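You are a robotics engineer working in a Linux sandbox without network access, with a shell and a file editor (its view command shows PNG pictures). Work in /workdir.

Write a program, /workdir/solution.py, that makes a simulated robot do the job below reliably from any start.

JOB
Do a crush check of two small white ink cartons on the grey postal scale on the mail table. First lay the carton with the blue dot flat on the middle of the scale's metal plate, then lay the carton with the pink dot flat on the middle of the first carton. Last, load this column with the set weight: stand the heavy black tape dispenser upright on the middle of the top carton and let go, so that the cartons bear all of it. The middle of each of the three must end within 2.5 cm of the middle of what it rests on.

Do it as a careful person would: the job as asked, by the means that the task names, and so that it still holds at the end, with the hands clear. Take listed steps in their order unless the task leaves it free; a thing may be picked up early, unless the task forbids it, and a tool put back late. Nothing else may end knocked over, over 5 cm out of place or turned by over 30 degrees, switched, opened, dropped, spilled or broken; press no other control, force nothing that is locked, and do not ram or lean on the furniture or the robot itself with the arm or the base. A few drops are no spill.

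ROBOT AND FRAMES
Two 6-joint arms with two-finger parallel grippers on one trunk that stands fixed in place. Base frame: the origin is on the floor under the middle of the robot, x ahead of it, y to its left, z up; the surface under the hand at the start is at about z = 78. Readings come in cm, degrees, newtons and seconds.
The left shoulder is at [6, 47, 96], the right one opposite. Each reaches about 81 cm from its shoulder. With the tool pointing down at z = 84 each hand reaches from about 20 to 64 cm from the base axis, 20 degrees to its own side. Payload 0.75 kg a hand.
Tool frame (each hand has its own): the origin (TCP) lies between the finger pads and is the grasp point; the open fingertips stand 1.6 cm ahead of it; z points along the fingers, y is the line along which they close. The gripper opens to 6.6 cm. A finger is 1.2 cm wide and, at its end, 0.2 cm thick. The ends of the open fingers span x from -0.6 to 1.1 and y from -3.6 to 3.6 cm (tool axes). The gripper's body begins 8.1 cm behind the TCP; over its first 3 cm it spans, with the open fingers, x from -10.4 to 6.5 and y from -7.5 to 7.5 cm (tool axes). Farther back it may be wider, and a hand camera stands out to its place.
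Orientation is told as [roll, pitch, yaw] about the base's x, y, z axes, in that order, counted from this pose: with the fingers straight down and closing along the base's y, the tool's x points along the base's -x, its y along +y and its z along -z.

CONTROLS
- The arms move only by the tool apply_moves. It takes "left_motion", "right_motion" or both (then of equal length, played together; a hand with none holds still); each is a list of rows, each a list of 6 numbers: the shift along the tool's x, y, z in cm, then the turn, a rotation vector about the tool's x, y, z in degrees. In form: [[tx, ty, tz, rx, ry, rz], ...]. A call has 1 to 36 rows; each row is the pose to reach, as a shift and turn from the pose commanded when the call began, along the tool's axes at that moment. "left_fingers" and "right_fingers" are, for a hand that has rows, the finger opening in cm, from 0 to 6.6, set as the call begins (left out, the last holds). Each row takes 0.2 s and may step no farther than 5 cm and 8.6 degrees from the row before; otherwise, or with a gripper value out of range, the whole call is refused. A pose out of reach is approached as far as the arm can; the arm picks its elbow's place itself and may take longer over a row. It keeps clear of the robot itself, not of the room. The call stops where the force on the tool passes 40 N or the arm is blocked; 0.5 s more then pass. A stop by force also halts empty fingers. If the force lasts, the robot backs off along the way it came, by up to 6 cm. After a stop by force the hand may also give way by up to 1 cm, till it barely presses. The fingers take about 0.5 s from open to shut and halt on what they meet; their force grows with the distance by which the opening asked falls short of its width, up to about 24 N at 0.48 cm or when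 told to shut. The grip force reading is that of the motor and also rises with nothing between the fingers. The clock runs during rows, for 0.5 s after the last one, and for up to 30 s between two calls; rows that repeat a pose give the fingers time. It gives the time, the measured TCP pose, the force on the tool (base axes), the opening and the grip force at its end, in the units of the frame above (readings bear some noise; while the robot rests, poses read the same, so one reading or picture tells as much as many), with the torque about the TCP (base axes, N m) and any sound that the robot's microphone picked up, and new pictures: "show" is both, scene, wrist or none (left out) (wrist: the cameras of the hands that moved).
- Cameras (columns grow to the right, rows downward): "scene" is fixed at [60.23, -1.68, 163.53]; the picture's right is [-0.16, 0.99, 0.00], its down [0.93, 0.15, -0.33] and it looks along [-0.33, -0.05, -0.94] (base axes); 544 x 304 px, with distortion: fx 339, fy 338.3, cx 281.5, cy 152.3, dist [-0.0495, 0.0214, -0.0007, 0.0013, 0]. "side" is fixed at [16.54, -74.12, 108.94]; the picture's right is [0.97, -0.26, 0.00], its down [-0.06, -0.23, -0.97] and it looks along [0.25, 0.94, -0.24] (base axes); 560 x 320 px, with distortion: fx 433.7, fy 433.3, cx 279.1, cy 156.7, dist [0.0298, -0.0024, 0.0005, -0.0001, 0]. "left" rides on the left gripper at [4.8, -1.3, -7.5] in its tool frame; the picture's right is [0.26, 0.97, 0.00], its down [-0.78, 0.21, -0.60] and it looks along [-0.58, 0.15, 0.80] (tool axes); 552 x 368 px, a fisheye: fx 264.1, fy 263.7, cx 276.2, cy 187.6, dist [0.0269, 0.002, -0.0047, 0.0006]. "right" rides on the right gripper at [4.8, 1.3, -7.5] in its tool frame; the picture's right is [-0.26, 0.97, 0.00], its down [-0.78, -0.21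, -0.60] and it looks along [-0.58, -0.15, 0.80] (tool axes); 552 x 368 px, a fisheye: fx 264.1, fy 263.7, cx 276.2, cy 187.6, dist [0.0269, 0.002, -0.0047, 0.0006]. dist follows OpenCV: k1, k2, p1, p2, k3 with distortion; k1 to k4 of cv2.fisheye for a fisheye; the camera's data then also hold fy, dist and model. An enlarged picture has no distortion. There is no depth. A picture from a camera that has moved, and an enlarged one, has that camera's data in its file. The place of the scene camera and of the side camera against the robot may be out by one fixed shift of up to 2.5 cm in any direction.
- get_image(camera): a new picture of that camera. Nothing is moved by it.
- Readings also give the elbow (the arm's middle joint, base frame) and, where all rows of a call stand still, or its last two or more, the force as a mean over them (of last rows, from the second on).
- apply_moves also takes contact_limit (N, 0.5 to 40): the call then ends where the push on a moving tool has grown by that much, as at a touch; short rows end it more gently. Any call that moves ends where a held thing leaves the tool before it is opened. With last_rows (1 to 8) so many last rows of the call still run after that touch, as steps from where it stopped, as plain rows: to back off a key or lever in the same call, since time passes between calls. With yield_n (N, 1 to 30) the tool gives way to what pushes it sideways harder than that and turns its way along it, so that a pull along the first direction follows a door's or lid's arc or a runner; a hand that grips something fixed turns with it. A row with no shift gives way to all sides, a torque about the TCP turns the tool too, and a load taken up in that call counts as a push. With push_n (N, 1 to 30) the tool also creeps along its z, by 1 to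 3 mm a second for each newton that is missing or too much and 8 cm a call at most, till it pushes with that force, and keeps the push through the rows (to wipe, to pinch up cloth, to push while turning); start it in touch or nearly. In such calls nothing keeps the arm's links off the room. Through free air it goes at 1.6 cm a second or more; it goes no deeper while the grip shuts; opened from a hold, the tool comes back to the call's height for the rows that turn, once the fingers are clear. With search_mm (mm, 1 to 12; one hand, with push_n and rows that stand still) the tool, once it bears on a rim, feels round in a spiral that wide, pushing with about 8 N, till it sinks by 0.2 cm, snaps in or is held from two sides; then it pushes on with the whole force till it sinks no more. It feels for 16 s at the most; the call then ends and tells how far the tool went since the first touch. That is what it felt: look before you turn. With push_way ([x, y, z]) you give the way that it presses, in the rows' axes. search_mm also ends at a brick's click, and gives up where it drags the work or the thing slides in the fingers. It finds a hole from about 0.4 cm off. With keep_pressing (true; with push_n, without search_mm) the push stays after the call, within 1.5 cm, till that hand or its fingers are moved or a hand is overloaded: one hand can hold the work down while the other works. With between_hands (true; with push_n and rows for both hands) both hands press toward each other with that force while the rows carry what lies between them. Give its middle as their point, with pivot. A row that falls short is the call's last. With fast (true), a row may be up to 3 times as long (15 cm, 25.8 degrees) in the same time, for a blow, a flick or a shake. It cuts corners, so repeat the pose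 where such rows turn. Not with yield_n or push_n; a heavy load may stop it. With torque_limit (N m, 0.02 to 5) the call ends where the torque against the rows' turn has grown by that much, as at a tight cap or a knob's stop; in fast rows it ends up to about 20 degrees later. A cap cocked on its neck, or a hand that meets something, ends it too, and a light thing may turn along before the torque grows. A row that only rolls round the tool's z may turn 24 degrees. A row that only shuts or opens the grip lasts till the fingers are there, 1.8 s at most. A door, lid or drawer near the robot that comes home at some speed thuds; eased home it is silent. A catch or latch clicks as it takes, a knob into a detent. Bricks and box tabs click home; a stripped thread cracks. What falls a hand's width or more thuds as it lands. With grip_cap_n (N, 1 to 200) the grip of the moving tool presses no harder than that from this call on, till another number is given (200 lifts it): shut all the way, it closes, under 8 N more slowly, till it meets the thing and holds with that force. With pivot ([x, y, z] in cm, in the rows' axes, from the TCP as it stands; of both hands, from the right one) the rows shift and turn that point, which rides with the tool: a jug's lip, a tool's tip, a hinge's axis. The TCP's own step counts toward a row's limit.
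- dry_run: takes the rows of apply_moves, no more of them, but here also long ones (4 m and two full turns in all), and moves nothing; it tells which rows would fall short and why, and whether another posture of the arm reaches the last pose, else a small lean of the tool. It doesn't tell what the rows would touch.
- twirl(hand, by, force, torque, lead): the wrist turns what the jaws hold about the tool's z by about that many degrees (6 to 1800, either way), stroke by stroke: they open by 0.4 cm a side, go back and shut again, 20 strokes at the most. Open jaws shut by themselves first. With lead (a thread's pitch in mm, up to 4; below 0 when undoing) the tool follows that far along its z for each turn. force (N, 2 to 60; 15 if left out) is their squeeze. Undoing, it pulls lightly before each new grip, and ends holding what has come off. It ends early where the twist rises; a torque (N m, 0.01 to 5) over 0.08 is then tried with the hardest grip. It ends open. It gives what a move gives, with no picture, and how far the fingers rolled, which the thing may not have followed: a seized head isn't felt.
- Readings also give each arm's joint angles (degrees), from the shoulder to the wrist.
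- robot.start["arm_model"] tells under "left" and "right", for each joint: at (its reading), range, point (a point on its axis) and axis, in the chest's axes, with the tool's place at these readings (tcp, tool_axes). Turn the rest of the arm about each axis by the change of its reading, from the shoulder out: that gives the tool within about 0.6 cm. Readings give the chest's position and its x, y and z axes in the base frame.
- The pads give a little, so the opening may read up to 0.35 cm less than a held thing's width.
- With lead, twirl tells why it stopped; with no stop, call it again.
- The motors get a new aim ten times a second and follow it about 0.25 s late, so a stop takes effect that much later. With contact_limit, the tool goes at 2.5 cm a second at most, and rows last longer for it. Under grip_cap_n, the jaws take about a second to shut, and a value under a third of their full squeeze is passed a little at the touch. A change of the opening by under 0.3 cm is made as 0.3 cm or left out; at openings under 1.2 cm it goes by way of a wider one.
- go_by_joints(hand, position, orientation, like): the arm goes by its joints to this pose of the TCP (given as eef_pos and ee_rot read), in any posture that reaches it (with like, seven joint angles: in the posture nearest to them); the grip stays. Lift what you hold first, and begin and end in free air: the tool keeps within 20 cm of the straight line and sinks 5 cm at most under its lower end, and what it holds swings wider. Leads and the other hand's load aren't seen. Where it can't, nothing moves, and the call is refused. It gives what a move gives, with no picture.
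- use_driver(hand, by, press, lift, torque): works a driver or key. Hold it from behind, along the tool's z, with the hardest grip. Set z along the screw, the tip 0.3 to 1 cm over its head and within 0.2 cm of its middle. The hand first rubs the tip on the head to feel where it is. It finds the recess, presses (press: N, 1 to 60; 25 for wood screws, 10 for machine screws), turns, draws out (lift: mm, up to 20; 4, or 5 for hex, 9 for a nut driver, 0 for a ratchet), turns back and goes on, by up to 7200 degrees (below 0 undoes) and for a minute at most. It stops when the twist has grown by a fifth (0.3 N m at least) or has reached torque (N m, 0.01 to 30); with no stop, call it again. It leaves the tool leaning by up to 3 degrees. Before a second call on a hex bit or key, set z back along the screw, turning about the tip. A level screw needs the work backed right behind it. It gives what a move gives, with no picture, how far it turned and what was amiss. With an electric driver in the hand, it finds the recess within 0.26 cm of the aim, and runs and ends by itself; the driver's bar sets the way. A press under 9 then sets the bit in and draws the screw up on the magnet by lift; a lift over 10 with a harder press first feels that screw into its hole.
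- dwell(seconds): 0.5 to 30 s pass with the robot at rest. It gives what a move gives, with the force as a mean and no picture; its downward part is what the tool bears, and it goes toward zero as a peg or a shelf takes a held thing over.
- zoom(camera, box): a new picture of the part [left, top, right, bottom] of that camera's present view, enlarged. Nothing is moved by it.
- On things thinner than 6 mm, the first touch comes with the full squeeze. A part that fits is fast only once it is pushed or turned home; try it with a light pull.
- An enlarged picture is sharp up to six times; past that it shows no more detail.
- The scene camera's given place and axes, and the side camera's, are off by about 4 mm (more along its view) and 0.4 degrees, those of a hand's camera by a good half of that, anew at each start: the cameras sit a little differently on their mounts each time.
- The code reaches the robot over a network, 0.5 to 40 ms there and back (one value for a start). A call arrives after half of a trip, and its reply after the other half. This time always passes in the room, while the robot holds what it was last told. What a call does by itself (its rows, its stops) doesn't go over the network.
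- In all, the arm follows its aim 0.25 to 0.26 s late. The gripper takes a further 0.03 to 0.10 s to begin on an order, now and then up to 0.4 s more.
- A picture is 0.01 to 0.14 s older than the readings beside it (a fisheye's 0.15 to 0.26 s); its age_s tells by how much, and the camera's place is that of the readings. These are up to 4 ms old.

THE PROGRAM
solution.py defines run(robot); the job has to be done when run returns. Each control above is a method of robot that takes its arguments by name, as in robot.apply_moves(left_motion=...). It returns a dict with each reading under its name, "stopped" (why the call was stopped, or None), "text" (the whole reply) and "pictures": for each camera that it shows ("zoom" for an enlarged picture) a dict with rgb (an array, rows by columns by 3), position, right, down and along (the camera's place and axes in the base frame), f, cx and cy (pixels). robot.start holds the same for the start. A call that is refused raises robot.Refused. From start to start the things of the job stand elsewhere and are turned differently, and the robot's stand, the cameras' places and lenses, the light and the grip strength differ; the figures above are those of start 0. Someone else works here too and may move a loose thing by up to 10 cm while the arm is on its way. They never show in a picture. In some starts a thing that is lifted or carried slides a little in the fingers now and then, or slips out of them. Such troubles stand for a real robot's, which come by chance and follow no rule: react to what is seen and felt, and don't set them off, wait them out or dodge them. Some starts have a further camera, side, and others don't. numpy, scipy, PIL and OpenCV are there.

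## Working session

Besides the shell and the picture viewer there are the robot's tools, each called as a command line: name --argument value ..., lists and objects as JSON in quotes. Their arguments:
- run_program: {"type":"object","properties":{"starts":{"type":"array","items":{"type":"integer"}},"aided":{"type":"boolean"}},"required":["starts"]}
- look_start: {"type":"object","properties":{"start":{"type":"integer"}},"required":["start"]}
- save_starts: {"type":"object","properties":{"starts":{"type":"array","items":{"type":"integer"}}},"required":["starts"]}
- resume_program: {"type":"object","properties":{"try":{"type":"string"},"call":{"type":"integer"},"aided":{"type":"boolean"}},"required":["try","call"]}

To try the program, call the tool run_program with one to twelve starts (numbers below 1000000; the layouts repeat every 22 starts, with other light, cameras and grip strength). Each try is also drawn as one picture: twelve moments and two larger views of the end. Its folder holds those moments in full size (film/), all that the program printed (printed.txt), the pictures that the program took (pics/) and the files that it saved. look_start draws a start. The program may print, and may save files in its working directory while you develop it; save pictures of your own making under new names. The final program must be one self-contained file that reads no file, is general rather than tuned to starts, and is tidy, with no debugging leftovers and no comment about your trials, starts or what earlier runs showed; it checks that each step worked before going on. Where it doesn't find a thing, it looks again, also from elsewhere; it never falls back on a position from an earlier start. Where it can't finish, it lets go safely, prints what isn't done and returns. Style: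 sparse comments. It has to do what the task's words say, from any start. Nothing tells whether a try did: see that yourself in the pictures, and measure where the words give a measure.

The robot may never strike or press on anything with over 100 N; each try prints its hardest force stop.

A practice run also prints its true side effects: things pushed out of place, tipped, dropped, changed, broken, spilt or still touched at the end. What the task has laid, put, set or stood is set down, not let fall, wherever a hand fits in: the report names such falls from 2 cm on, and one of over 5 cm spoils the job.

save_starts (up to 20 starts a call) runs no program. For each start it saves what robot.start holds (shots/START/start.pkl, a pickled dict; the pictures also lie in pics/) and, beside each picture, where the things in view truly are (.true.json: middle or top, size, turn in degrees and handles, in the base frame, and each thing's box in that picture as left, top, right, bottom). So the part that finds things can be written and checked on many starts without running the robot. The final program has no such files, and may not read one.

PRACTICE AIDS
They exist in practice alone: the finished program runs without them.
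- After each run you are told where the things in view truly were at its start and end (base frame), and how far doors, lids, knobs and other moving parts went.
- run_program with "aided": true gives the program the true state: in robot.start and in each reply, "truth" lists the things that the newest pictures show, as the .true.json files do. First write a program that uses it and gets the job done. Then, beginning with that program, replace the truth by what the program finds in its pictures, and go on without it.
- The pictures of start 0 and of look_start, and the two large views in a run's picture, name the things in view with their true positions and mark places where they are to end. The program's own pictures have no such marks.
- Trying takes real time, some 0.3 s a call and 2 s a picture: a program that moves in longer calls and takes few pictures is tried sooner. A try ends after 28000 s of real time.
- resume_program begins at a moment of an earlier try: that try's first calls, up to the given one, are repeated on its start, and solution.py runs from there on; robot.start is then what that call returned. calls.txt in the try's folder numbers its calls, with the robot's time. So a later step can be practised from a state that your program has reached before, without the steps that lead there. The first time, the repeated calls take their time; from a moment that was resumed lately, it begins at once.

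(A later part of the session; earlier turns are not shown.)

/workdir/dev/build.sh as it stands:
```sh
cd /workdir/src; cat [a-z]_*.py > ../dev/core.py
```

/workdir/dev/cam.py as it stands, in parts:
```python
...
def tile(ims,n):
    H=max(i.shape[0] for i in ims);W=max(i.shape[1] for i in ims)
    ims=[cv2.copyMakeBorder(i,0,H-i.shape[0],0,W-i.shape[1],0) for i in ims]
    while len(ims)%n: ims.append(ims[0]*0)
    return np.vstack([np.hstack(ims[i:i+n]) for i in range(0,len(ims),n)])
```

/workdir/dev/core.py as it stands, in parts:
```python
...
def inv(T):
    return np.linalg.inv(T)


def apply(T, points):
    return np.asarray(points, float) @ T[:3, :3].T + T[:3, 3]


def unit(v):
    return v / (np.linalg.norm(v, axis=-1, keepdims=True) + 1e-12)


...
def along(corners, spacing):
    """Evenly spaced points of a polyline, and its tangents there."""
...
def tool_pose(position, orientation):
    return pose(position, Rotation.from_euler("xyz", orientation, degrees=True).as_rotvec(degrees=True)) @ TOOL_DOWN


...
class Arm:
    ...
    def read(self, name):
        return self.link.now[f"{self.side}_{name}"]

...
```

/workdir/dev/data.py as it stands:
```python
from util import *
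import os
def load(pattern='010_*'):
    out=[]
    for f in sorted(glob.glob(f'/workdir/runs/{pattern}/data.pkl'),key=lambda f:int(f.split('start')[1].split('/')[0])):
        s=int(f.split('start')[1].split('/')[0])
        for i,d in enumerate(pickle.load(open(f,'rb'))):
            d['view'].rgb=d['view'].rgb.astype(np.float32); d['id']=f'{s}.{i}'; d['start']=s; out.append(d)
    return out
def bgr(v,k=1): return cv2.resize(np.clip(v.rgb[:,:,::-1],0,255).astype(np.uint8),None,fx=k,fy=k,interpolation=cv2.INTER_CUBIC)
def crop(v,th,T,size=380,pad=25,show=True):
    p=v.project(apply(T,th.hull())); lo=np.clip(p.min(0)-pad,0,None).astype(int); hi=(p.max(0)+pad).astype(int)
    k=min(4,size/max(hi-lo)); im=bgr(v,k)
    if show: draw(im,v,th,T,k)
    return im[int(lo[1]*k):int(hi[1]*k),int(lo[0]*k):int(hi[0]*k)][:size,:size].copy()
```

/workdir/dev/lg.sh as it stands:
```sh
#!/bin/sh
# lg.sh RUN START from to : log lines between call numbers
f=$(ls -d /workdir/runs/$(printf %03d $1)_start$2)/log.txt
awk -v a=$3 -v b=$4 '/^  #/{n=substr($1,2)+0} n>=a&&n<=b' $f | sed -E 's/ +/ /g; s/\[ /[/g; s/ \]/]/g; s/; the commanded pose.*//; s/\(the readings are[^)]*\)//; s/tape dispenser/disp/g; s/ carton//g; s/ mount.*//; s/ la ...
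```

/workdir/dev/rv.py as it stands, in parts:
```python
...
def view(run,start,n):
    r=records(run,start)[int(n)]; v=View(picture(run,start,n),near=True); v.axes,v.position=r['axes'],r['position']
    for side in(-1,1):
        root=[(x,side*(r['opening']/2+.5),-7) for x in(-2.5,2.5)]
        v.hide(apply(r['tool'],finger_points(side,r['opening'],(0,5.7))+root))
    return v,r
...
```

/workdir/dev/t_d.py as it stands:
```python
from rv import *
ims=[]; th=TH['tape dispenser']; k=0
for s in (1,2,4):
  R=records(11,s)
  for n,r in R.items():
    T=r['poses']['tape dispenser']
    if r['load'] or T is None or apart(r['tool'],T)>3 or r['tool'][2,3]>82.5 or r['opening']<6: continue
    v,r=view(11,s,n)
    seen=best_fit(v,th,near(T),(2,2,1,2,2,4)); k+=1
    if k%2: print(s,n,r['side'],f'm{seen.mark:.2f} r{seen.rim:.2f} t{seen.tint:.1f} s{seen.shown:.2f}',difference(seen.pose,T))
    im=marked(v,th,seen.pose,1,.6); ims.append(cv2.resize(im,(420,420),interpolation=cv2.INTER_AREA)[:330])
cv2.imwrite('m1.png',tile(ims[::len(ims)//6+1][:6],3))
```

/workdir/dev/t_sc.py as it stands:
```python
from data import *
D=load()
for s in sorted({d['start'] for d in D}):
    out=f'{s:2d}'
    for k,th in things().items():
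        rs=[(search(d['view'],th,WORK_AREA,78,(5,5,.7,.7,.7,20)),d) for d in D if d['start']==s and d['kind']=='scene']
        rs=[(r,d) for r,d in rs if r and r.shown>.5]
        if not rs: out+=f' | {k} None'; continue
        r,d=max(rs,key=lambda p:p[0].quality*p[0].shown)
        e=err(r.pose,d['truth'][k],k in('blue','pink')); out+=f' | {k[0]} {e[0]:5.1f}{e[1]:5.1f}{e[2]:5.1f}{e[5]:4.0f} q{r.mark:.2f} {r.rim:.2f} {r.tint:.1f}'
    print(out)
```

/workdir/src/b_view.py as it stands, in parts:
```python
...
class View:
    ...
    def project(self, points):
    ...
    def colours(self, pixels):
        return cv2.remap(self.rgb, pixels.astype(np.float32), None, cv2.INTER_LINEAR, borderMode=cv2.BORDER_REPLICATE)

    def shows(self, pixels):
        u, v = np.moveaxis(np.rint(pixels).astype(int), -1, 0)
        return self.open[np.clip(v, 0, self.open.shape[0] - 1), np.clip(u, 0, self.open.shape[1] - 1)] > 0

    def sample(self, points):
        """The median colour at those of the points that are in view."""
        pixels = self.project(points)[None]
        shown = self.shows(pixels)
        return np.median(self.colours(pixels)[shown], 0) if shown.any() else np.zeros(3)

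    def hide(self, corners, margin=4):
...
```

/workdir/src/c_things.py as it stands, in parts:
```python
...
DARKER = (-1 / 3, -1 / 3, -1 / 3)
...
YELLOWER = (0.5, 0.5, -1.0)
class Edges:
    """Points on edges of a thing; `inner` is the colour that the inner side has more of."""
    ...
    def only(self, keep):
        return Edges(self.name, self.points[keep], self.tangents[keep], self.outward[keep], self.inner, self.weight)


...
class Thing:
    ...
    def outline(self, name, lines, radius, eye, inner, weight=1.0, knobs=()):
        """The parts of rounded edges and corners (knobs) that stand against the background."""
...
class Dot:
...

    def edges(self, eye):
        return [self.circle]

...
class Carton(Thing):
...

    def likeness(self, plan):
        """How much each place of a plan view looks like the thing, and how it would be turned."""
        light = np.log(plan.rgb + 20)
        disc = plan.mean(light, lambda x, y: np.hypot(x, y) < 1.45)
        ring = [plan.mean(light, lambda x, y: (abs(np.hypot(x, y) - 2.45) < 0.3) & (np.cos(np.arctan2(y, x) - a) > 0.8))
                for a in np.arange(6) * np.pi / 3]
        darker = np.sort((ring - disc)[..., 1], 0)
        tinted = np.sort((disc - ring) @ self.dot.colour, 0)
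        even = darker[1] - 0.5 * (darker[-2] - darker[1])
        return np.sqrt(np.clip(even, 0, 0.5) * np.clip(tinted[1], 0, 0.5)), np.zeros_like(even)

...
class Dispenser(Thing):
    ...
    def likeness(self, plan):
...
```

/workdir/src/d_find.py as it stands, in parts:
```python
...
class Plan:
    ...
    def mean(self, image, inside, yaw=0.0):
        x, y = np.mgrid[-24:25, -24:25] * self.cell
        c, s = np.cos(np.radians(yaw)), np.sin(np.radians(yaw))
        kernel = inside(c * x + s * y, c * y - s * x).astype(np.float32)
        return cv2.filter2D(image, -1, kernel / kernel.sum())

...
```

View /workdir/dev/m1.png

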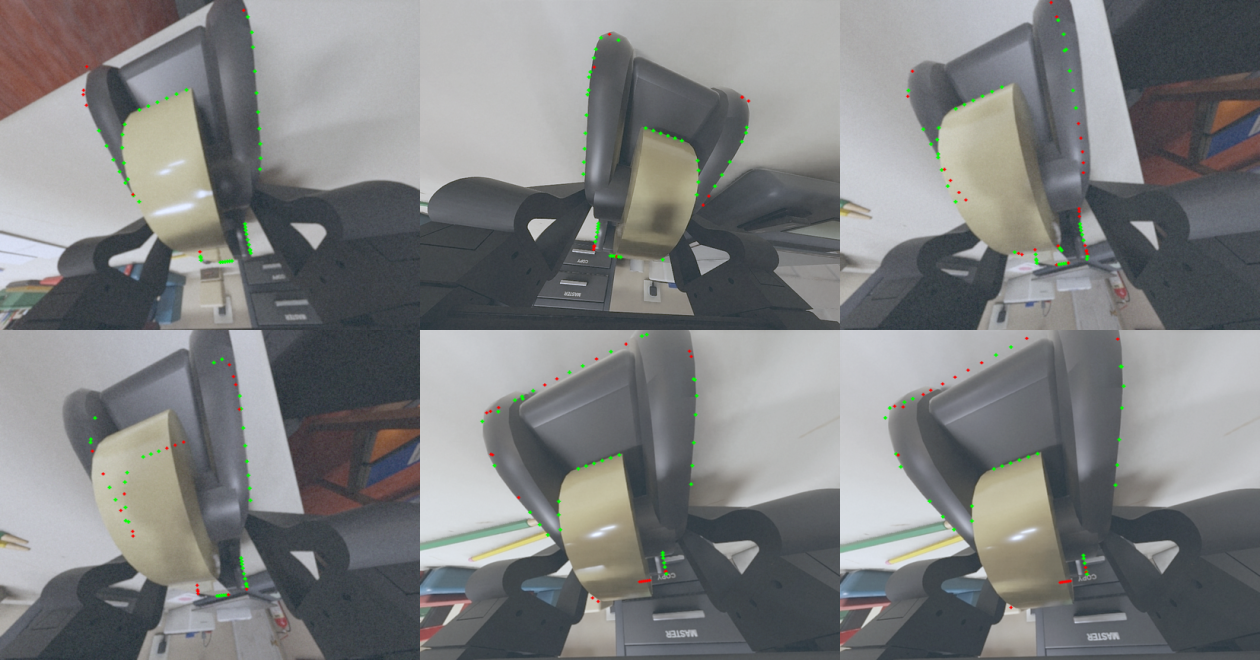

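```bash
cd /workdir; python3 - <<'E'
s=open('src/c_things.py').read()
a=s.index("    def edges(self, eye):\n        side = self.half - self.rounding")
b=s.index("    def likeness(self, plan):\n        yellow")
s=s[:a]+'''    def tape(self, y, eye):
        """Those points along the tape, from the cutter back over the roll, that face the eye; and their tangents."""
        (cx, cz, r), (ex, ez) = self.roll, self.tape_end
        a = np.linspace(np.arctan2(ez - cz, ex - cx) + np.arccos(r / np.hypot(ex - cx, ez - cz)), 3.0, 14)
        path = np.vstack([[ex, ez], np.c_[cx + r * np.cos(a), cz + r * np.sin(a)]])
        spacing = np.clip(0.05 * (np.hypot(eye[0] - cx, eye[2] - cz) - r), 0.12, 0.35)
        points, tangents = along(np.insert(path, 1, y, axis=1), spacing)
        facing = (np.cross(tangents, (0, 1, 0)) * unit(points - eye)).sum(1) > 0.2
        return points[facing], tangents[facing]

    def edges(self, eye):
        side = self.half - self.rounding
        loop = np.vstack([self.wall, self.wall[:1]])
        lines = [np.insert(loop, 1, y, axis=1) for y in (-side, side)]
        lines += [[(x, -side, z), (x, side, z)] for x, z in self.wall[[0, -1]]]
        knobs = [np.array([x, y, z]) for x, z in self.wall[[0, 1, 2, -3, -2, -1]] for y in (-side, side)]
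        edges = [self.outline("rim", lines, self.rounding, eye, DARKER, 0.7, knobs)]
        (cx, cz, r), (ex, ez), h = self.roll, self.tape_end, self.tape_half
        for s in (-1, 1):
            points, tangents = self.tape(s * h, eye)
            sight = unit(points - eye)
            beside = points[:, [0, 2]] + sight[:, [0, 2]] * (0.3 / np.maximum(abs(sight[:, 1:2]), 0.1))
            on_roll = (s * sight[:, 1] < 0.02) & (np.hypot(*(beside - (cx, cz)).T) < r + 0.7)
            edges.append(Edges("mark", points, tangents, np.tile((0.0, s, 0.0), (len(points), 1)), YELLOWER).only(~on_roll))
        across = np.linspace(-0.8 * h, 0.8 * h, 6)[:, None] * (0, 1, 0)
        toward, spread = np.arctan2(eye[2] - cz, eye[0] - cx), np.arccos(min(1.0, r / np.hypot(eye[0] - cx, eye[2] - cz)))
        back, front = (np.array([np.cos(a), 0.0, np.sin(a)]) for a in (toward + spread, toward - spread))
        ends = [((cx, 0, cz) + r * back, back)] if back[0] < -0.3 else []
        ends += [((cx, 0, cz) + r * front, front)] if front[0] < 0.15 else [((ex, 0, ez), (1.0, 0.0, 0.0))]
        return edges + [Edges("end", point + across, np.tile((0.0, 1.0, 0.0), (6, 1)), np.tile(outward, (6, 1)), YELLOWER)
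                        for point, outward in ends]

    def tint(self, view, T):
        tape = view.sample(apply(T, self.tape(0, apply(inv(T), view.position))[0]))
        wall = view.sample(apply(T, np.vstack([np.insert(self.wall[1:-3], 1, y, axis=1) for y in (-2.4, 2.4)])))
        return np.clip((tape - wall) @ YELLOWER / (tape.mean() + 60) / 0.1, 0, 1) * (wall.mean() < tape.mean())

'''+s[b:]
open('src/c_things.py','w').write(s)
s=open('src/b_view.py').read()
s=s.replace("""        pixels = self.project(points)[None]
        shown = self.shows(pixels)
        return np.median(self.colours(pixels)[shown], 0) if shown.any() else np.zeros(3)
""","""        pixels = self.project(points)
        pixels = pixels[self.shows(pixels)]
        return np.median(self.colours(pixels[None])[0], 0) if len(pixels) else np.zeros(3)
""")
open('src/b_view.py','w').write(s)
E
sh dev/build.sh; cd dev; python3 t_d.py
```

```text
1 109 right m1.00 r0.79 t1.0 s0.76 [-0.12  0.02  0.02  0.08  0.36 -0.3 ]
1 160 right m1.00 r0.91 t1.0 s0.80 [-0.02  0.01  0.11  0.02 -0.69 -0.59]
1 218 left m1.00 r0.69 t1.0 s0.76 [0.04 0.03 0.05 0.3  0.26 0.58]
1 240 left m1.00 r0.80 t1.0 s0.73 [0.06 0.1  0.04 0.46 0.07 0.69]
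1 260 left m1.00 r0.77 t1.0 s0.74 [-0.02  0.04  0.02  0.42  0.2   0.48]
2 61 right m1.00 r0.77 t1.0 s0.76 [ 0.01 -0.1   0.13 -0.22 -0.02 -0.62]
2 96 right m1.00 r0.75 t1.0 s0.76 [ 0.04 -0.14  0.07  0.28  0.18 -0.6 ]
2 116 right m1.00 r0.79 t1.0 s0.76 [ 0.07 -0.13  0.05 -0.4  -0.04 -0.64]
2 137 right m1.00 r0.80 t1.0 s0.76 [ 0.02 -0.15 -0.01  0.19 -0.14 -0.51]
2 157 right m1.00 r0.75 t1.0 s0.77 [ 0.11 -0.1   0.1   0.11 -0.63 -0.75]
2 178 right m1.00 r0.75 t1.0 s0.76 [ 0.05 -0.1   0.03  0.44  0.18 -0.66]
2 200 right m1.00 r0.81 t1.0 s0.76 [ 0.1  -0.15  0.06 -0.28 -0.38 -0.74]
2 220 right m1.00 r0.69 t1.0 s0.78 [ 0.1  -0.13  0.05 -0.25 -0.5  -0.79]
4 78 right m0.75 r0.61 t1.0 s0.66 [-0.    0.06  0.18  0.8  -1.6  -0.67]
4 98 right m0.75 r0.61 t1.0 s0.69 [-0.    0.07  0.11  0.52 -1.14  0.2 ]
4 122 right m0.76 r0.71 t1.0 s0.65 [-0.08  0.02 -0.    0.24  0.02 -0.  ]
4 144 right m0.75 r0.70 t1.0 s0.67 [-0.13  0.03  0.02  0.61  0.48 -0.29]
4 167 right m0.75 r0.65 t1.0 s0.65 [-0.13  0.05  0.05  0.28  0.36  0.06]
4 194 right m0.58 r0.74 t1.0 s0.64 [-0.11  0.08  0.04  0.83  0.24 -0.22]
4 215 right m0.58 r0.57 t1.0 s0.65 [ 0.02  0.08  0.13  0.73 -1.25 -0.18]
```

View /workdir/dev/m1.png

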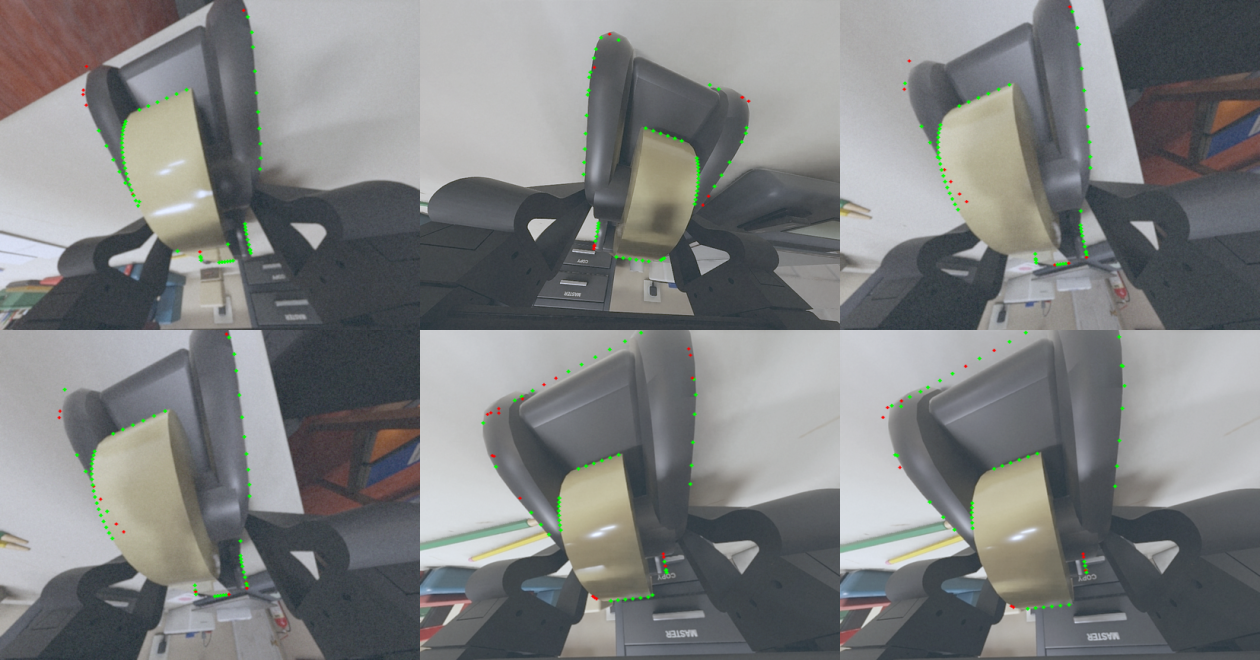

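```bash
cd /workdir; sed -i 's/np.clip(0.05 \* (np.hypot(eye\[0\] - cx, eye\[2\] - cz) - r), 0.12, 0.35)/np.clip(0.03 * (np.hypot(eye[0] - cx, eye[2] - cz) - r), 0.08, 0.35)/' src/c_things.py; sh dev/build.sh; cd dev; python3 t_d.py | tail -7; cat t_wr.py | head -50; time python3 t_sc.py 2>&1 | tail -12
```

```text
4 78 right m0.75 r0.62 t1.0 s0.60 [-0.13  0.1   0.08  0.67  0.29  0.01]
4 98 right m0.75 r0.66 t1.0 s0.61 [-0.12  0.06  0.02  0.52  0.51  0.09]
4 122 right m0.94 r0.71 t1.0 s0.61 [-0.08  0.03 -0.    0.32  0.01  0.02]
4 144 right m0.74 r0.70 t1.0 s0.62 [-0.13  0.03  0.02  0.59  0.48 -0.29]
4 167 right m0.79 r0.67 t1.0 s0.62 [-0.13  0.05  0.05  0.33  0.32  0.04]
4 194 right m0.80 r0.72 t1.0 s0.59 [-0.11  0.08  0.05  0.84  0.16 -0.25]
4 215 right m0.67 r0.67 t1.0 s0.59 [-0.09  0.08  0.04  0.7   0.33 -0.01]
from data import *
D=load()
for kind in sys.argv[1:]:
  n=0
  for d in D:
    if d['kind']!=kind: continue
    k=d['target']; th=things()[k]; G=d['truth'][k]
    r=search(d['view'],th,round_about(G@pose((-12*(k=='scale'),0,0)),14),78,(5,5,1.5,3,3,20))
    if r is None: print(kind,d['id'],k,None); continue
    e=err(r.pose,G,k in('blue','pink'))
    if r.quality>0.78 and abs(e[:3]).max()<2 and abs(e[5])<9: n+=1; continue
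    print(kind,d['id'],d['side'][0],k,e.round(1),f'm{r.mark:.2f} r{r.rim:.2f} t{r.tint:.2f} s{r.shown:.2f}')
  print(kind,'good',n)
 2 | b  -2.2  0.7  0.9  -0 q0.93 1.00 1.0 | p  -1.8  0.7  1.0  -0 q1.00 1.00 1.0 | d  -2.2 -0.1  0.2   3 q0.92 0.58 1.0 | s  -1.9  0.8  1.2  -0 q1.00 1.00 1.0
 4 | b  -1.0 -1.8  0.5   0 q1.00 0.99 1.0 | p  -0.8 -1.7  0.5   0 q1.00 1.00 1.0 | d  -0.4 -2.3 -0.3   2 q0.91 0.62 1.0 | s  -1.1 -1.4  1.0   0 q1.00 1.00 1.0
 6 | b   0.1  1.4 -0.2   0 q1.00 1.00 1.0 | p   0.1  1.4 -0.2   0 q1.00 1.00 1.0 | d   0.3  1.3 -0.4   1 q0.98 0.62 1.0 | s   0.2  1.6 -0.6  -0 q1.00 0.97 1.0
11 | b  -1.4 -0.4  0.2   0 q1.00 1.00 1.0 | p  -1.3 -0.2  0.3   0 q1.00 1.00 1.0 | d  -1.3 -0.4  0.0  -1 q1.00 0.70 1.0 | s  -1.5 -0.0  0.2   0 q1.00 0.99 1.0
12 | b  10.5-12.4 -0.0  48 q0.77 0.47 1.0 | p   0.5 -2.5  0.3  -0 q1.00 1.00 1.0 | d   0.5 -2.7  0.2   0 q0.90 0.56 1.0 | s   0.6 -2.3  0.5  -0 q1.00 1.00 1.0
17 | b  -0.3 -1.0  0.6  -0 q1.00 1.00 1.0 | p  -0.1 -1.1  0.4  -0 q1.00 0.86 1.0 | d  -0.3 -1.6 -0.2   2 q0.96 0.64 1.0 | s  -0.2 -1.0  1.1  -0 q1.00 0.97 1.0
19 | b  -1.2  1.0  0.7   0 q1.00 1.00 1.0 | p  -0.9  1.0  1.0   0 q1.00 1.00 1.0 | d  -1.3  0.3 -0.2   1 q0.96 0.64 1.0 | s  -0.8  1.0  1.5   0 q1.00 0.94 1.0
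31 | b   2.1 -0.6  0.9  -0 q1.00 1.00 1.0 | p   2.3 -0.9  0.8  -0 q1.00 1.00 1.0 | d   2.0 -1.1  0.1   1 q0.95 0.67 1.0 | s   2.1 -0.5  1.5  -0 q0.95 0.84 1.0
34 | b  -1.8  0.5  0.2  -0 q1.00 1.00 1.0 | p  -1.8  0.4  0.1  -0 q1.00 1.00 1.0 | d  -1.7  0.2 -0.3   2 q0.95 0.73 1.0 | s  -1.8  0.6 -0.6   0 q1.00 0.89 1.0
37 | b   1.6 -0.5  0.6  -0 q1.00 0.99 1.0 | p   1.8 -0.3  0.7   0 q1.00 1.00 1.0 | d   1.7 -0.6  0.4  -0 q0.95 0.71 1.0 | s   1.6 -0.1  1.2   0 q1.00 0.99 1.0
real	1m45.330s
user	1m43.987s
sys	0m0.683s
```

```bash
cd /workdir; (cd dev; python3 t_wr.py plate hover close > /tmp/twr.txt 2>&1 &) ; sh dev/lg.sh 11 1 30 56 | grep -v "fit scale\|error\|zoom" | cut -c1-130; echo; sh dev/lg.sh 11 2 36 52 | grep -v "fit scale\|error\|zoom" | cut -c1-130
```

```text
 #30 58.4s r 9r [36.06 -7.32 83.12] F[-0.6 -0.5 -10.5] o6.59 
APPROACH
plan stack blue left x0.0 z0.6 p20 h180 c0.0 from (35.9,-6.9,78.0 y90 t0.0) to (50.8,17.0,82.2 y146 t0.0)
 #31 64.4s r 27r [25.17 -45.12 104.97] F[10.5 2.4 4.8] o6.59 
 #32 70.2s l 26r [35.72 -2.24 87.61] F[2.2 -2.4 4.8] o6.59 
 #33 get_image 'left'}
 search blue z78.0: (36.4,-7.2,78.1 y91 t0.3) m1.00 r1.00 s1.00 TRUE(38.0,-5.1,78.0 y91 t0)@33
 fit pink: (48.3,0.2,78.3 y-1 t0.5) m1.00 r1.00 s0.98 TRUE(47.9,0.1,78.0 y0 t0)@33
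 fit disp: (37.0,-21.1,78.2 y-2 t0.4) m0.85 r0.88 s1.00 TRUE(37.1,-21.3,78.0 y0 t0)@33
plan stack blue left x0.0 z0.6 p20 h180 c0.1 from (36.3,-7.2,78.1 y90 t0.0) to (50.8,17.0,82.2 y146 t0.0)
PRINT stack: blue, left hand
TAKE
LINE_UP
 #34 73.3s l 12r [36.26 -6.97 83.06] F[2.5 -3.1 5.4] o6.59 
 best blue: (36.1,-7.1,79.2 y87 t2.1) m0.09 r0.51 t0.0 s0.99 TRUE(39.6,-3.0,78.0 y91 t0)@35
PRINT the blue has shifted
RECOVER
 #36 76.3s l 11r [36.14 -6.75 87.25] F[0.3 0.2 -9.3] o6.59 
APPROACH
plan stack blue left x0.0 z0.6 p20 h180 c0.1 from (36.3,-7.2,78.1 y90 t0.0) to (50.8,17.0,82.2 y146 t0.0)
 #37 78.1s l 6r [36.7 -2.63 89.02] F[14.4 -20.4 -0.8] o6.59 
 #38 get_image 'left'}
 search blue z78.0: (39.8,-2.7,78.2 y90 t0.4) m1.00 r1.00 s0.87 TRUE(39.6,-3.0,78.0 y91 t0)@38
 fit pink: (48.3,0.2,78.3 y-1 t0.4) m1.00 r1.00 s1.00 TRUE(47.9,0.1,78.0 y0 t0)@38
 fit disp: (36.9,-21.0,78.3 y-2 t0.4) m0.83 r0.90 s0.92 TRUE(37.1,-21.3,78.0 y0 t0)@38
plan slide blue left x-0.0 z2.4 p35 h-121 c2.0 from (39.8,-2.8,78.2 y90 t0.0) to (37.1,-1.7,78.2 y90 t0.0)
 #39 83.5s l 15r [33.22 0.97 90.61] F[6. -13.6 -5.1] o6.59 
 #40 get_image 'left'}
 search blue z78.0: (40.2,-1.9,77.7 y92 t1.8) m1.00 r1.00 s1.00 TRUE(39.6,-3.0,78.0 y91 t0)@40
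 fit pink: (48.3,0.4,77.7 y-2 t0.2) m1.00 r0.99 s0.91 TRUE(47.9,0.1,78.0 y0 t0)@40
 fit disp: (37.0,-20.4,78.1 y-1 t0.1) m0.50 r0.91 s0.42 TRUE(37.1,-21.3,78.0 y0 t0)@40
plan slide blue left x-0.0 z2.4 p35 h-120 c2.0 from (40.0,-2.5,77.7 y90 t0.0) to (37.2,-1.4,77.7 y90 t0.0)
PRINT slide: blue, left hand
SLIDE
LINE_UP
 #41 89.5s l 17r [39.55 -2.14 84.79] F[1.3 -3.1 5.3] o6.59 
 best blue: (40.0,-2.2,77.8 y89 t0.9) m1.00 r1.00 t1.0 s1.00 TRUE(39.6,-3.0,78.0 y91 t0)@42
 fingers 0
 #43 91.5s l 5r [39.57 -2.08 84.65] F[-2. 5.5 2.5] o0.00 
 #44 93.0s l 5r [39.66 -1.92 82.88] F[0.8 -2.7 4.7] o0.00 
 #45 94.2s l 3r [39.63 -1.86 82.42] F[0.8 -3.3 5.9] o0.00 
 #46 95.3s l 3r [39.6 -1.85 82.1] F[-0.2 -2. 7.] o0.00 
 #47 96.4s l 3r [39.74 -1.93 82.08] F[-1.7 1.5 8.2] o0.00 
 #48 97.5s l 3r [39.84 -2.1 82.04] F[-3.7 8.8 14.3] o0.00 
 touch True 0.38 miss [-0.5 -0.09 -0.13]
 #49 99.9s l 9r [36.93 -1.25 82.11] F[3.5 -4.9 -2.8] o0.00 
 #50 102.0s l 8r [36.52 -1.19 84.56] F[1.3 0.9 -8.7] o0.00 
 fingers 6.6
 #51 104.3s l 5r [36.49 -1.21 84.56] F[-1.3 5.3 -1.3] o6.59 
APPROACH
plan stack blue left x0.0 z0.6 p20 h180 c0.0 from (37.2,-1.4,77.8 y90 t0.0) to (51.9,17.3,82.0 y147 t0.0)
 #52 107.9s l 15r [37.1 3.42 87.87] F[-11.9 12.9 -0.4] o6.59 
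 #53 get_image 'left'}
 search blue z78.0: (37.1,-2.7,78.3 y89 t1.6) m1.00 r1.00 s1.00 TRUE(37.1,-2.6,78.0 y91 t0)@53
 fit pink: (48.2,0.0,78.3 y-1 t0.3) m1.00 r0.98 s0.71 TRUE(47.9,0.1,78.0 y0 t0)@53
 fit disp: (36.7,-21.1,78.2 y-2 t0.3) m0.90 r0.88 s1.00 TRUE(37.1,-21.3,78.0 y0 t0)@53
plan stack blue left x0.0 z0.6 p20 h180 c0.0 from (37.1,-2.4,78.1 y90 t0.0) to (51.9,17.3,82.0 y147 t0.0)
PRINT stack: blue, left hand
TAKE
LINE_UP
 #54 111.7s l 15r [37.13 -2.3 83.3] F[2.2 -1.2 5.1] o6.59 
 best blue: (37.3,-2.4,78.2 y90 t0.5) m0.98 r0.88 t1.0 s1.00 TRUE(37.1,-2.6,78.0 y91 t0)@55
 #56 113.0s l 3r [37.35 -2.1 82.98] F[0.8 -2.2 5.1] o6.59 

 #36 72.3s r 15r [56.06 0.39 83.91] F[4.8 4.4 5.3] o6.60 
 #37 73.5s r 3r [56.02 0.41 84.] F[-6.7 -7.6 -3.5] o6.60 
 #38 74.6s r 3r [56.15 0.64 84.34] F[-8.3 -8.1 -4.5] o6.60 
 best pink: (56.7,1.3,78.0 y2 t0.7) m1.00 r0.94 t1.0 s0.95 TRUE(56.2,2.2,78.0 y0 t0)@39
 fingers 0
 #40 76.6s r 5r [56.21 0.73 84.51] F[6.4 5.3 -3.2] o0.00 
 #41 78.1s r 5r [56.21 0.77 82.6] F[-19. -15. 2.8] o0.00 
 #42 79.2s r 3r [56.1 0.66 82.21] F[-3. -1.3 6.7] o0.00 
 #43 80.3s r 3r [56.24 0.74 82.19] F[-18. -16.7 8.6] o0.00 
 #44 81.5s r 3r [56.46 0.91 82.15] F[2.2 3.1 8.7] o0.00 
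 #45 82.6s r 3r [56.51 0.81 82.11] F[-0.6 -0.9 13.7] o0.00 
 touch True 0.35 miss [-0.5 -0.15 -0.02]
 #46 88.1s r 24r [43.91 -4.74 80.48] F[8.9 9.8 -12.7] o0.00 
 #47 90.2s r 8r [43.61 -4.42 83.44] F[0.9 -1.7 -8.6] o0.00 
 fingers 6.6
 #48 92.2s r 5r [43.67 -4.4 83.56] F[2.9 2. -6.] o6.60 
APPROACH
plan stack pink left x0.0 z0.6 p35 h0 c1.4 from (44.7,-3.8,78.0 y-0 t0.0) to (51.4,14.7,84.8 y-32 t0.0)
 #49 97.3s r 23r [25.24 -45.03 104.99] F[11.3 2.6 5.] o6.60 
 #50 103.0s l 26r [36.81 -3.75 87.7] F[-1.7 4.4 4.2] o6.60 
 #51 get_image 'left'}
 search pink z78.0: (57.4,3.1,78.6 y-0 t2.3) m1.00 r0.98 s1.00 TRUE(56.5,2.4,78.0 y0 t0)@51
plan relay disp right x0.4 z0.7 p12 h0 c4.2 from (39.0,-21.0,78.0 y3 t0.0) to (36.2,-7.2,78.0 y75 t0.0)
 #52 111.8s l 23r [25.19 45.01 104.64] F[11.2 -2.7 2.5] o6.60 
```

```bash
cd /workdir; cat > dev/exp3.py <<'E'
from util import *
def run(robot):
    now=dict(robot.start)
    def tool(): return tool_pose(now['right_eef_pos'],now['right_ee_rot'])
    def go(shift,n,**k):
        R=tool()[:3,:3]; v=R.T@np.array(shift,float)
        if 'push_n' in k: k['push_way']=list(R.T@[0,0,-1.])
        r=robot.apply_moves(right_motion=[list(v*j/n)+[0,0,0] for j in range(1,n+1)],show='wrist',**k); now.update(r)
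        t=[t for t in r.get('truth',[]) if t['name']=='magenta ink box']
        print(f"t{now['time']:.1f} {now['right_eef_pos']} F{now['right_ft_force']}",r['stopped'],t and (t[0]['centre'],t[0]['yaw'],t[0]['tilt']))
        return r
    r=go((0,0,0),4,push_n=4); print(r['text'][:300])
    for k in range(3): r=go((-4,-1.7,0),8,push_n=4)
    print(r['text'][:300])
    go((0,0,3),4)
E
```

```text
(no output)
```

resume_program --try "011_start2" --call 45 --aided true

```text
start 2: the program ran to its end; ended at 92 s after 5 calls; force stops 0; side effects: cartridge is still touched; picture: runs/017_start2/film.png
truly, at the start (base frame, cm): cyan ink box middle [33.7, -7.9, 79.2], turned 90.0 degrees; postal scale pan top [51.0, 17.0, 82.4], turned -90.0 degrees; magenta ink box middle [56.2, 2.2, 79.2], turned 90.0 degrees; tape dispenser middle [39.2, -20.2, 81.6], turned -180.0 degrees; postal scale unit switch middle [38.8, 10.0, 81.5], turned to -7.0 degrees (shut -7.0, open 7.0); postal scale tare button middle [38.8, 22.2, 81.3], slid to -0.0 (shut 0.0, open 0.2); postal scale power button middle [38.8, 24.8, 81.3], slid to -0.0 (shut 0.0, open 0.2); scale pan middle [51.0, 17.0, 82.1], slid to 0.05 (shut -0.1, open 0.7); postal scale middle [48.0, 17.0, 79.5], turned -90.0 degrees; disc duplicator copy button middle [64.7, -14.0, 95.5], slid to -0.0 (shut 0.0, open 0.2); disc duplicator check button middle [64.7, -17.3, 95.5], slid to -0.0 (shut 0.0, open 0.2); blunt pencil middle [52.0, -30.2, 78.4], turned -93.0 degrees; label printer print button middle [71.6, 18.0, 86.8], slid to -0.0 (shut 0.0, open 0.2); disc duplicator power switch middle [69.0, -17.0, 98.5], turned to -7.0 degrees (shut -7.0, open 7.0); mail table far left drawer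 middle [48.3, -2.3, 65.6], slid to 0.0 (shut 0.0, open 35.2)
truly, at the end (base frame, cm): cyan ink box middle [52.1, 16.5, 83.5], turned 57.0 degrees; postal scale pan top [51.0, 17.0, 82.3], turned -90.0 degrees; magenta ink box middle [47.0, -1.9, 81.5], turned 91.0 degrees; tape dispenser middle [39.2, -20.2, 81.6], turned -180.0 degrees; postal scale unit switch middle [38.8, 10.0, 81.5], turned to -7.0 degrees (shut -7.0, open 7.0); mail table far left drawer middle [48.3, -2.3, 65.6], slid to 0.0 (shut 0.0, open 35.2); postal scale middle [48.0, 17.0, 79.5], turned -90.0 degrees; scale pan middle [51.0, 17.0, 82.0], slid to 0.06 (shut -0.1, open 0.7); postal scale tare button middle [38.8, 22.2, 81.3], slid to -0.0 (shut 0.0, open 0.2); disc duplicator copy button middle [64.7, -14.0, 95.5], slid to -0.0 (shut 0.0, open 0.2); postal scale power button middle [38.8, 24.8, 81.3], slid to -0.0 (shut 0.0, open 0.2); blunt pencil middle [52.0, -30.2, 78.4], turned -93.0 degrees; duplicator copy tray middle [70.7, -11.0, 80.5], slid to 0.0 (shut 0.0, open 14.5); disc duplicator check button middle [64.7, -17.3, 95.5], slid to -0.0 (shut 0.0, open 0.2); duplicator master tray middle [70.7, -11.0, 87.3], slid to 0.0 (shut 0.0, open 14.5); blunt pencil middle [55.0, -30.2, 78.4], turned -84.0 degrees
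truly, parts that move: postal scale unit switch turns from -7 (shut) to 7 (open) degrees: -7 at the start, -7 to -7 on the way, -7 at the end; postal scale tare button slides from 0 (shut) to 2 (open) mm: -0 at the start, -0 to -0 on the way, -0 at the end; postal scale power button slides from 0 (shut) to 2 (open) mm: -0 at the start, -0 to -0 on the way, -0 at the end; scale pan slides from -1 (shut) to 7 (open) mm: 0.5 at the start, 0.5 to 2.5 on the way, 0.6 at the end; disc duplicator copy button slides from 0 (shut) to 2 (open) mm: -0 at the start, -0 to -0 on the way, -0 at the end; disc duplicator check button slides from 0 (shut) to 2 (open) mm: -0 at the start, -0 to -0 on the way, -0 at the end; label printer print button slides from 0 (shut) to 2 (open) mm: -0 at the start, -0 to -0 on the way, -0 at the end; disc duplicator power switch turns from -7 (shut) to 7 (open) degrees: -7 at the start, -7 to -7 on the way, -7 at the end
t83.9 [56.31, 0.9, 82.1] F[-6.4, -3.7, 10.6] None ([56.4, 2.4, 79.2], 90.0, 0)
time: 83.9
left_eef_pos: [25.02, 45.08, 105.01]
left_ee_rot: [-0.8, 1.4, 3.6]
left_ft_force: [5.7, -0.7, 0.5]
left_mean force: [4.71, -1.08, 0.08]
left_moment: [-0.05, -0.07, 0.07]
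left_opening: 6.6
left_grip_force: 0.0
left_joint angles: [4.7, -31.2, 0.0, 120.8, 1.0, 91.7, 8.2]
left_elbow: [-4.4, 4
t86.0 [52.78, -0.9, 82.11] F[17.5, 13.8, 8.2] None ([54.0, 0.9, 79.2], 90.0, 0)
t88.2 [48.8, -2.55, 82.07] F[11.2, 11.6, 9.6] None ([52.0, -0.1, 79.2], 90.0, 0)
t90.6 [45.04, -4.24, 82.14] F[4.4, 8.2, 3.6] None ([48.3, -1.6, 79.5], 91.0, 4)
time: 90.6
left_eef_pos: [25.0, 45.09, 105.03]
left_ee_rot: [-0.8, 1.4, 3.6]
left_ft_force: [4.0, -0.7, -0.4]
left_moment: [0.0, -0.02, 0.02]
left_opening: 6.6
left_grip_force: 0.1
left_joint angles: [4.7, -31.2, 0.0, 120.8, 1.0, 91.7, 8.2]
left_elbow: [-4.39, 47.79, 124.7]
right_eef_pos: [45.04, -4
t91.9 [43.66, -4.42, 82.11] F[7.0, 12.8, -6.0] None ([47.0, -1.9, 81.5], 91.0, 34)
```

```bash
cd /workdir/dev; ls ../runs/017_start2/pics ../runs/017_start2/film | tr '\n' ' '; python3 - <<'E'
import cv2,glob
from cam import tile
fs=sorted(glob.glob('../runs/017_start2/pics/*_right.png'))[-5:]
ims=[cv2.resize(cv2.imread(f),(414,276),interpolation=cv2.INTER_AREA) for f in fs]
f=sorted(glob.glob('../runs/017_start2/film/*'))[-1]; im=cv2.imread(f); print(im.shape); ims.append(cv2.resize(im,(414,276),interpolation=cv2.INTER_AREA))
cv2.imwrite('m1.png',tile(ims,3))
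E
cat /tmp/twr.txt
```

```text
../runs/017_start2/film: 00_0s.png 01_8s.png 02_30s.png 03_36s.png 04_42s.png 05_48s.png 06_62s.png 07_68s.png 08_73s.png 09_79s.png 10_92s.png 11_92s.png  ../runs/017_start2/pics: 058_right.json 058_right.png 059_right.json 059_right.png 061_right.json 061_right.png 062_right.json 062_right.png 063_right.json 063_right.png (400, 640, 3)
plate good 10
hover 6.5 r blue [-0.3  0.9  0.2  1.4 -0.9  1.3] m1.00 r0.74 t1.00 s0.98
hover 17.9 r blue [ 6.5  4.3 -0.4 -0.2  0.8 37.1] m0.36 r0.53 t1.00 s0.81
hover good 28
close 2.8 r pink [ 2.9 -0.5 -0.  -0.5  1.6 -1. ] m1.00 r0.90 t1.00 s0.87
close 17.6 r blue [ 3.  -3.7 -0.1 -2.3  0.1  2.4] m1.00 r0.96 t1.00 s0.92
close 17.8 r pink [ 0.1 -0.3 -0.4 -3.3 -0.6  3.3] m0.79 r0.87 t1.00 s0.90
close good 25
```

View /workdir/dev/m1.png

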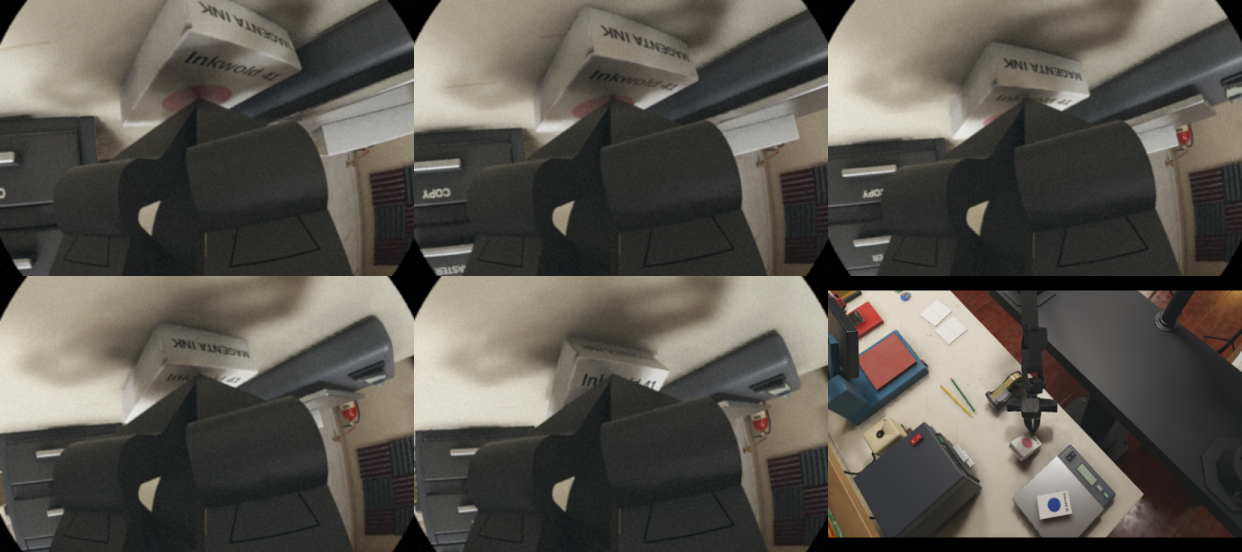

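```bash
cd /workdir; python3 - <<'E'
s=open('dev/exp3.py').read()
s=s[:s.index("    r=go((0,0,0),4")]+"""    go((0,0,0),4,push_n=9)
    for k in range(3): go((-2,-.85,0),8,push_n=9)
    for k in range(2): go((-2,-.85,0),3,push_n=9)
"""
open('dev/exp3.py','w').write(s)
E
```

```text
(no output)
```

resume_program --try "011_start2" --call 45 --aided true

```text
start 2: the program ran to its end; ended at 93 s after 6 calls; force stops 0; side effects: none; picture: runs/018_start2/film.png
truly, at the start (base frame, cm): cyan ink box middle [33.7, -7.9, 79.2], turned 90.0 degrees; postal scale pan top [51.0, 17.0, 82.4], turned -90.0 degrees; magenta ink box middle [56.2, 2.2, 79.2], turned 90.0 degrees; tape dispenser middle [39.2, -20.2, 81.6], turned -180.0 degrees; postal scale unit switch middle [38.8, 10.0, 81.5], turned to -7.0 degrees (shut -7.0, open 7.0); postal scale tare button middle [38.8, 22.2, 81.3], slid to -0.0 (shut 0.0, open 0.2); postal scale power button middle [38.8, 24.8, 81.3], slid to -0.0 (shut 0.0, open 0.2); scale pan middle [51.0, 17.0, 82.1], slid to 0.05 (shut -0.1, open 0.7); postal scale middle [48.0, 17.0, 79.5], turned -90.0 degrees; disc duplicator copy button middle [64.7, -14.0, 95.5], slid to -0.0 (shut 0.0, open 0.2); disc duplicator check button middle [64.7, -17.3, 95.5], slid to -0.0 (shut 0.0, open 0.2); blunt pencil middle [52.0, -30.2, 78.4], turned -93.0 degrees; label printer print button middle [71.6, 18.0, 86.8], slid to -0.0 (shut 0.0, open 0.2); disc duplicator power switch middle [69.0, -17.0, 98.5], turned to -7.0 degrees (shut -7.0, open 7.0); mail table far left drawer middle [48.3, -2.3, 65.6], slid to 0.0 (shut 0.0, open 35.2)
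truly, at the end (base frame, cm): cyan ink box middle [52.1, 16.5, 83.5], turned 57.0 degrees; postal scale pan top [51.0, 17.0, 82.3], turned -90.0 degrees; magenta ink box middle [56.5, 2.4, 79.2], turned 90.0 degrees; tape dispenser middle [39.2, -20.2, 81.6], turned -180.0 degrees; mail table far left drawer middle [48.3, -2.3, 65.6], slid to 0.0 (shut 0.0, open 35.2); postal scale unit switch middle [38.8, 10.0, 81.5], turned to -7.0 degrees (shut -7.0, open 7.0); postal scale middle [48.0, 17.0, 79.5], turned -90.0 degrees; scale pan middle [51.0, 17.0, 82.0], slid to 0.06 (shut -0.1, open 0.7); duplicator copy tray middle [70.7, -11.0, 80.5], slid to 0.0 (shut 0.0, open 14.5); duplicator master tray middle [70.7, -11.0, 87.3], slid to 0.0 (shut 0.0, open 14.5); disc duplicator copy button middle [64.7, -14.0, 95.5], slid to -0.0 (shut 0.0, open 0.2); postal scale tare button middle [38.8, 22.2, 81.3], slid to -0.0 (shut 0.0, open 0.2); disc duplicator check button middle [64.7, -17.3, 95.5], slid to -0.0 (shut 0.0, open 0.2); blunt pencil middle [52.0, -30.2, 78.4], turned -93.0 degrees; postal scale power button middle [38.8, 24.8, 81.3], slid to -0.0 (shut 0.0, open 0.2); blunt pencil middle [55.0, -30.2, 78.4], turned -84.0 degrees
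truly, parts that move: postal scale unit switch turns from -7 (shut) to 7 (open) degrees: -7 at the start, -7 to -7 on the way, -7 at the end; postal scale tare button slides from 0 (shut) to 2 (open) mm: -0 at the start, -0 to -0 on the way, -0 at the end; postal scale power button slides from 0 (shut) to 2 (open) mm: -0 at the start, -0 to -0 on the way, -0 at the end; scale pan slides from -1 (shut) to 7 (open) mm: 0.5 at the start, 0.5 to 0.6 on the way, 0.6 at the end; disc duplicator copy button slides from 0 (shut) to 2 (open) mm: -0 at the start, -0 to -0 on the way, -0 at the end; disc duplicator check button slides from 0 (shut) to 2 (open) mm: -0 at the start, -0 to -0 on the way, -0 at the end; label printer print button slides from 0 (shut) to 2 (open) mm: -0 at the start, -0 to -0 on the way, -0 at the end; disc duplicator power switch turns from -7 (shut) to 7 (open) degrees: -7 at the start, -7 to -7 on the way, -7 at the end
t83.9 [56.47, 0.82, 82.11] F[1.5, -0.4, 12.8] None ([56.4, 2.4, 79.2], 90.0, 0)
t86.0 [54.72, 0.22, 82.07] F[15.4, 12.4, 12.8] None ([56.4, 2.4, 79.2], 90.0, 0)
t88.2 [52.74, -0.62, 82.06] F[13.3, 11.1, 13.8] None ([56.4, 2.4, 79.2], 90.0, 0)
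t90.3 [50.9, -1.92, 79.77] F[20.7, 17.7, 4.9] None ([56.5, 2.4, 79.2], 90.0, 0)
t91.6 [49.58, -2.9, 79.76] F[18.2, 18.1, 7.1] None ([56.5, 2.4, 79.2], 90.0, 0)
t92.8 [47.94, -3.78, 79.72] F[12.6, 15.5, 4.8] None ([56.5, 2.4, 79.2], 90.0, 0)
```

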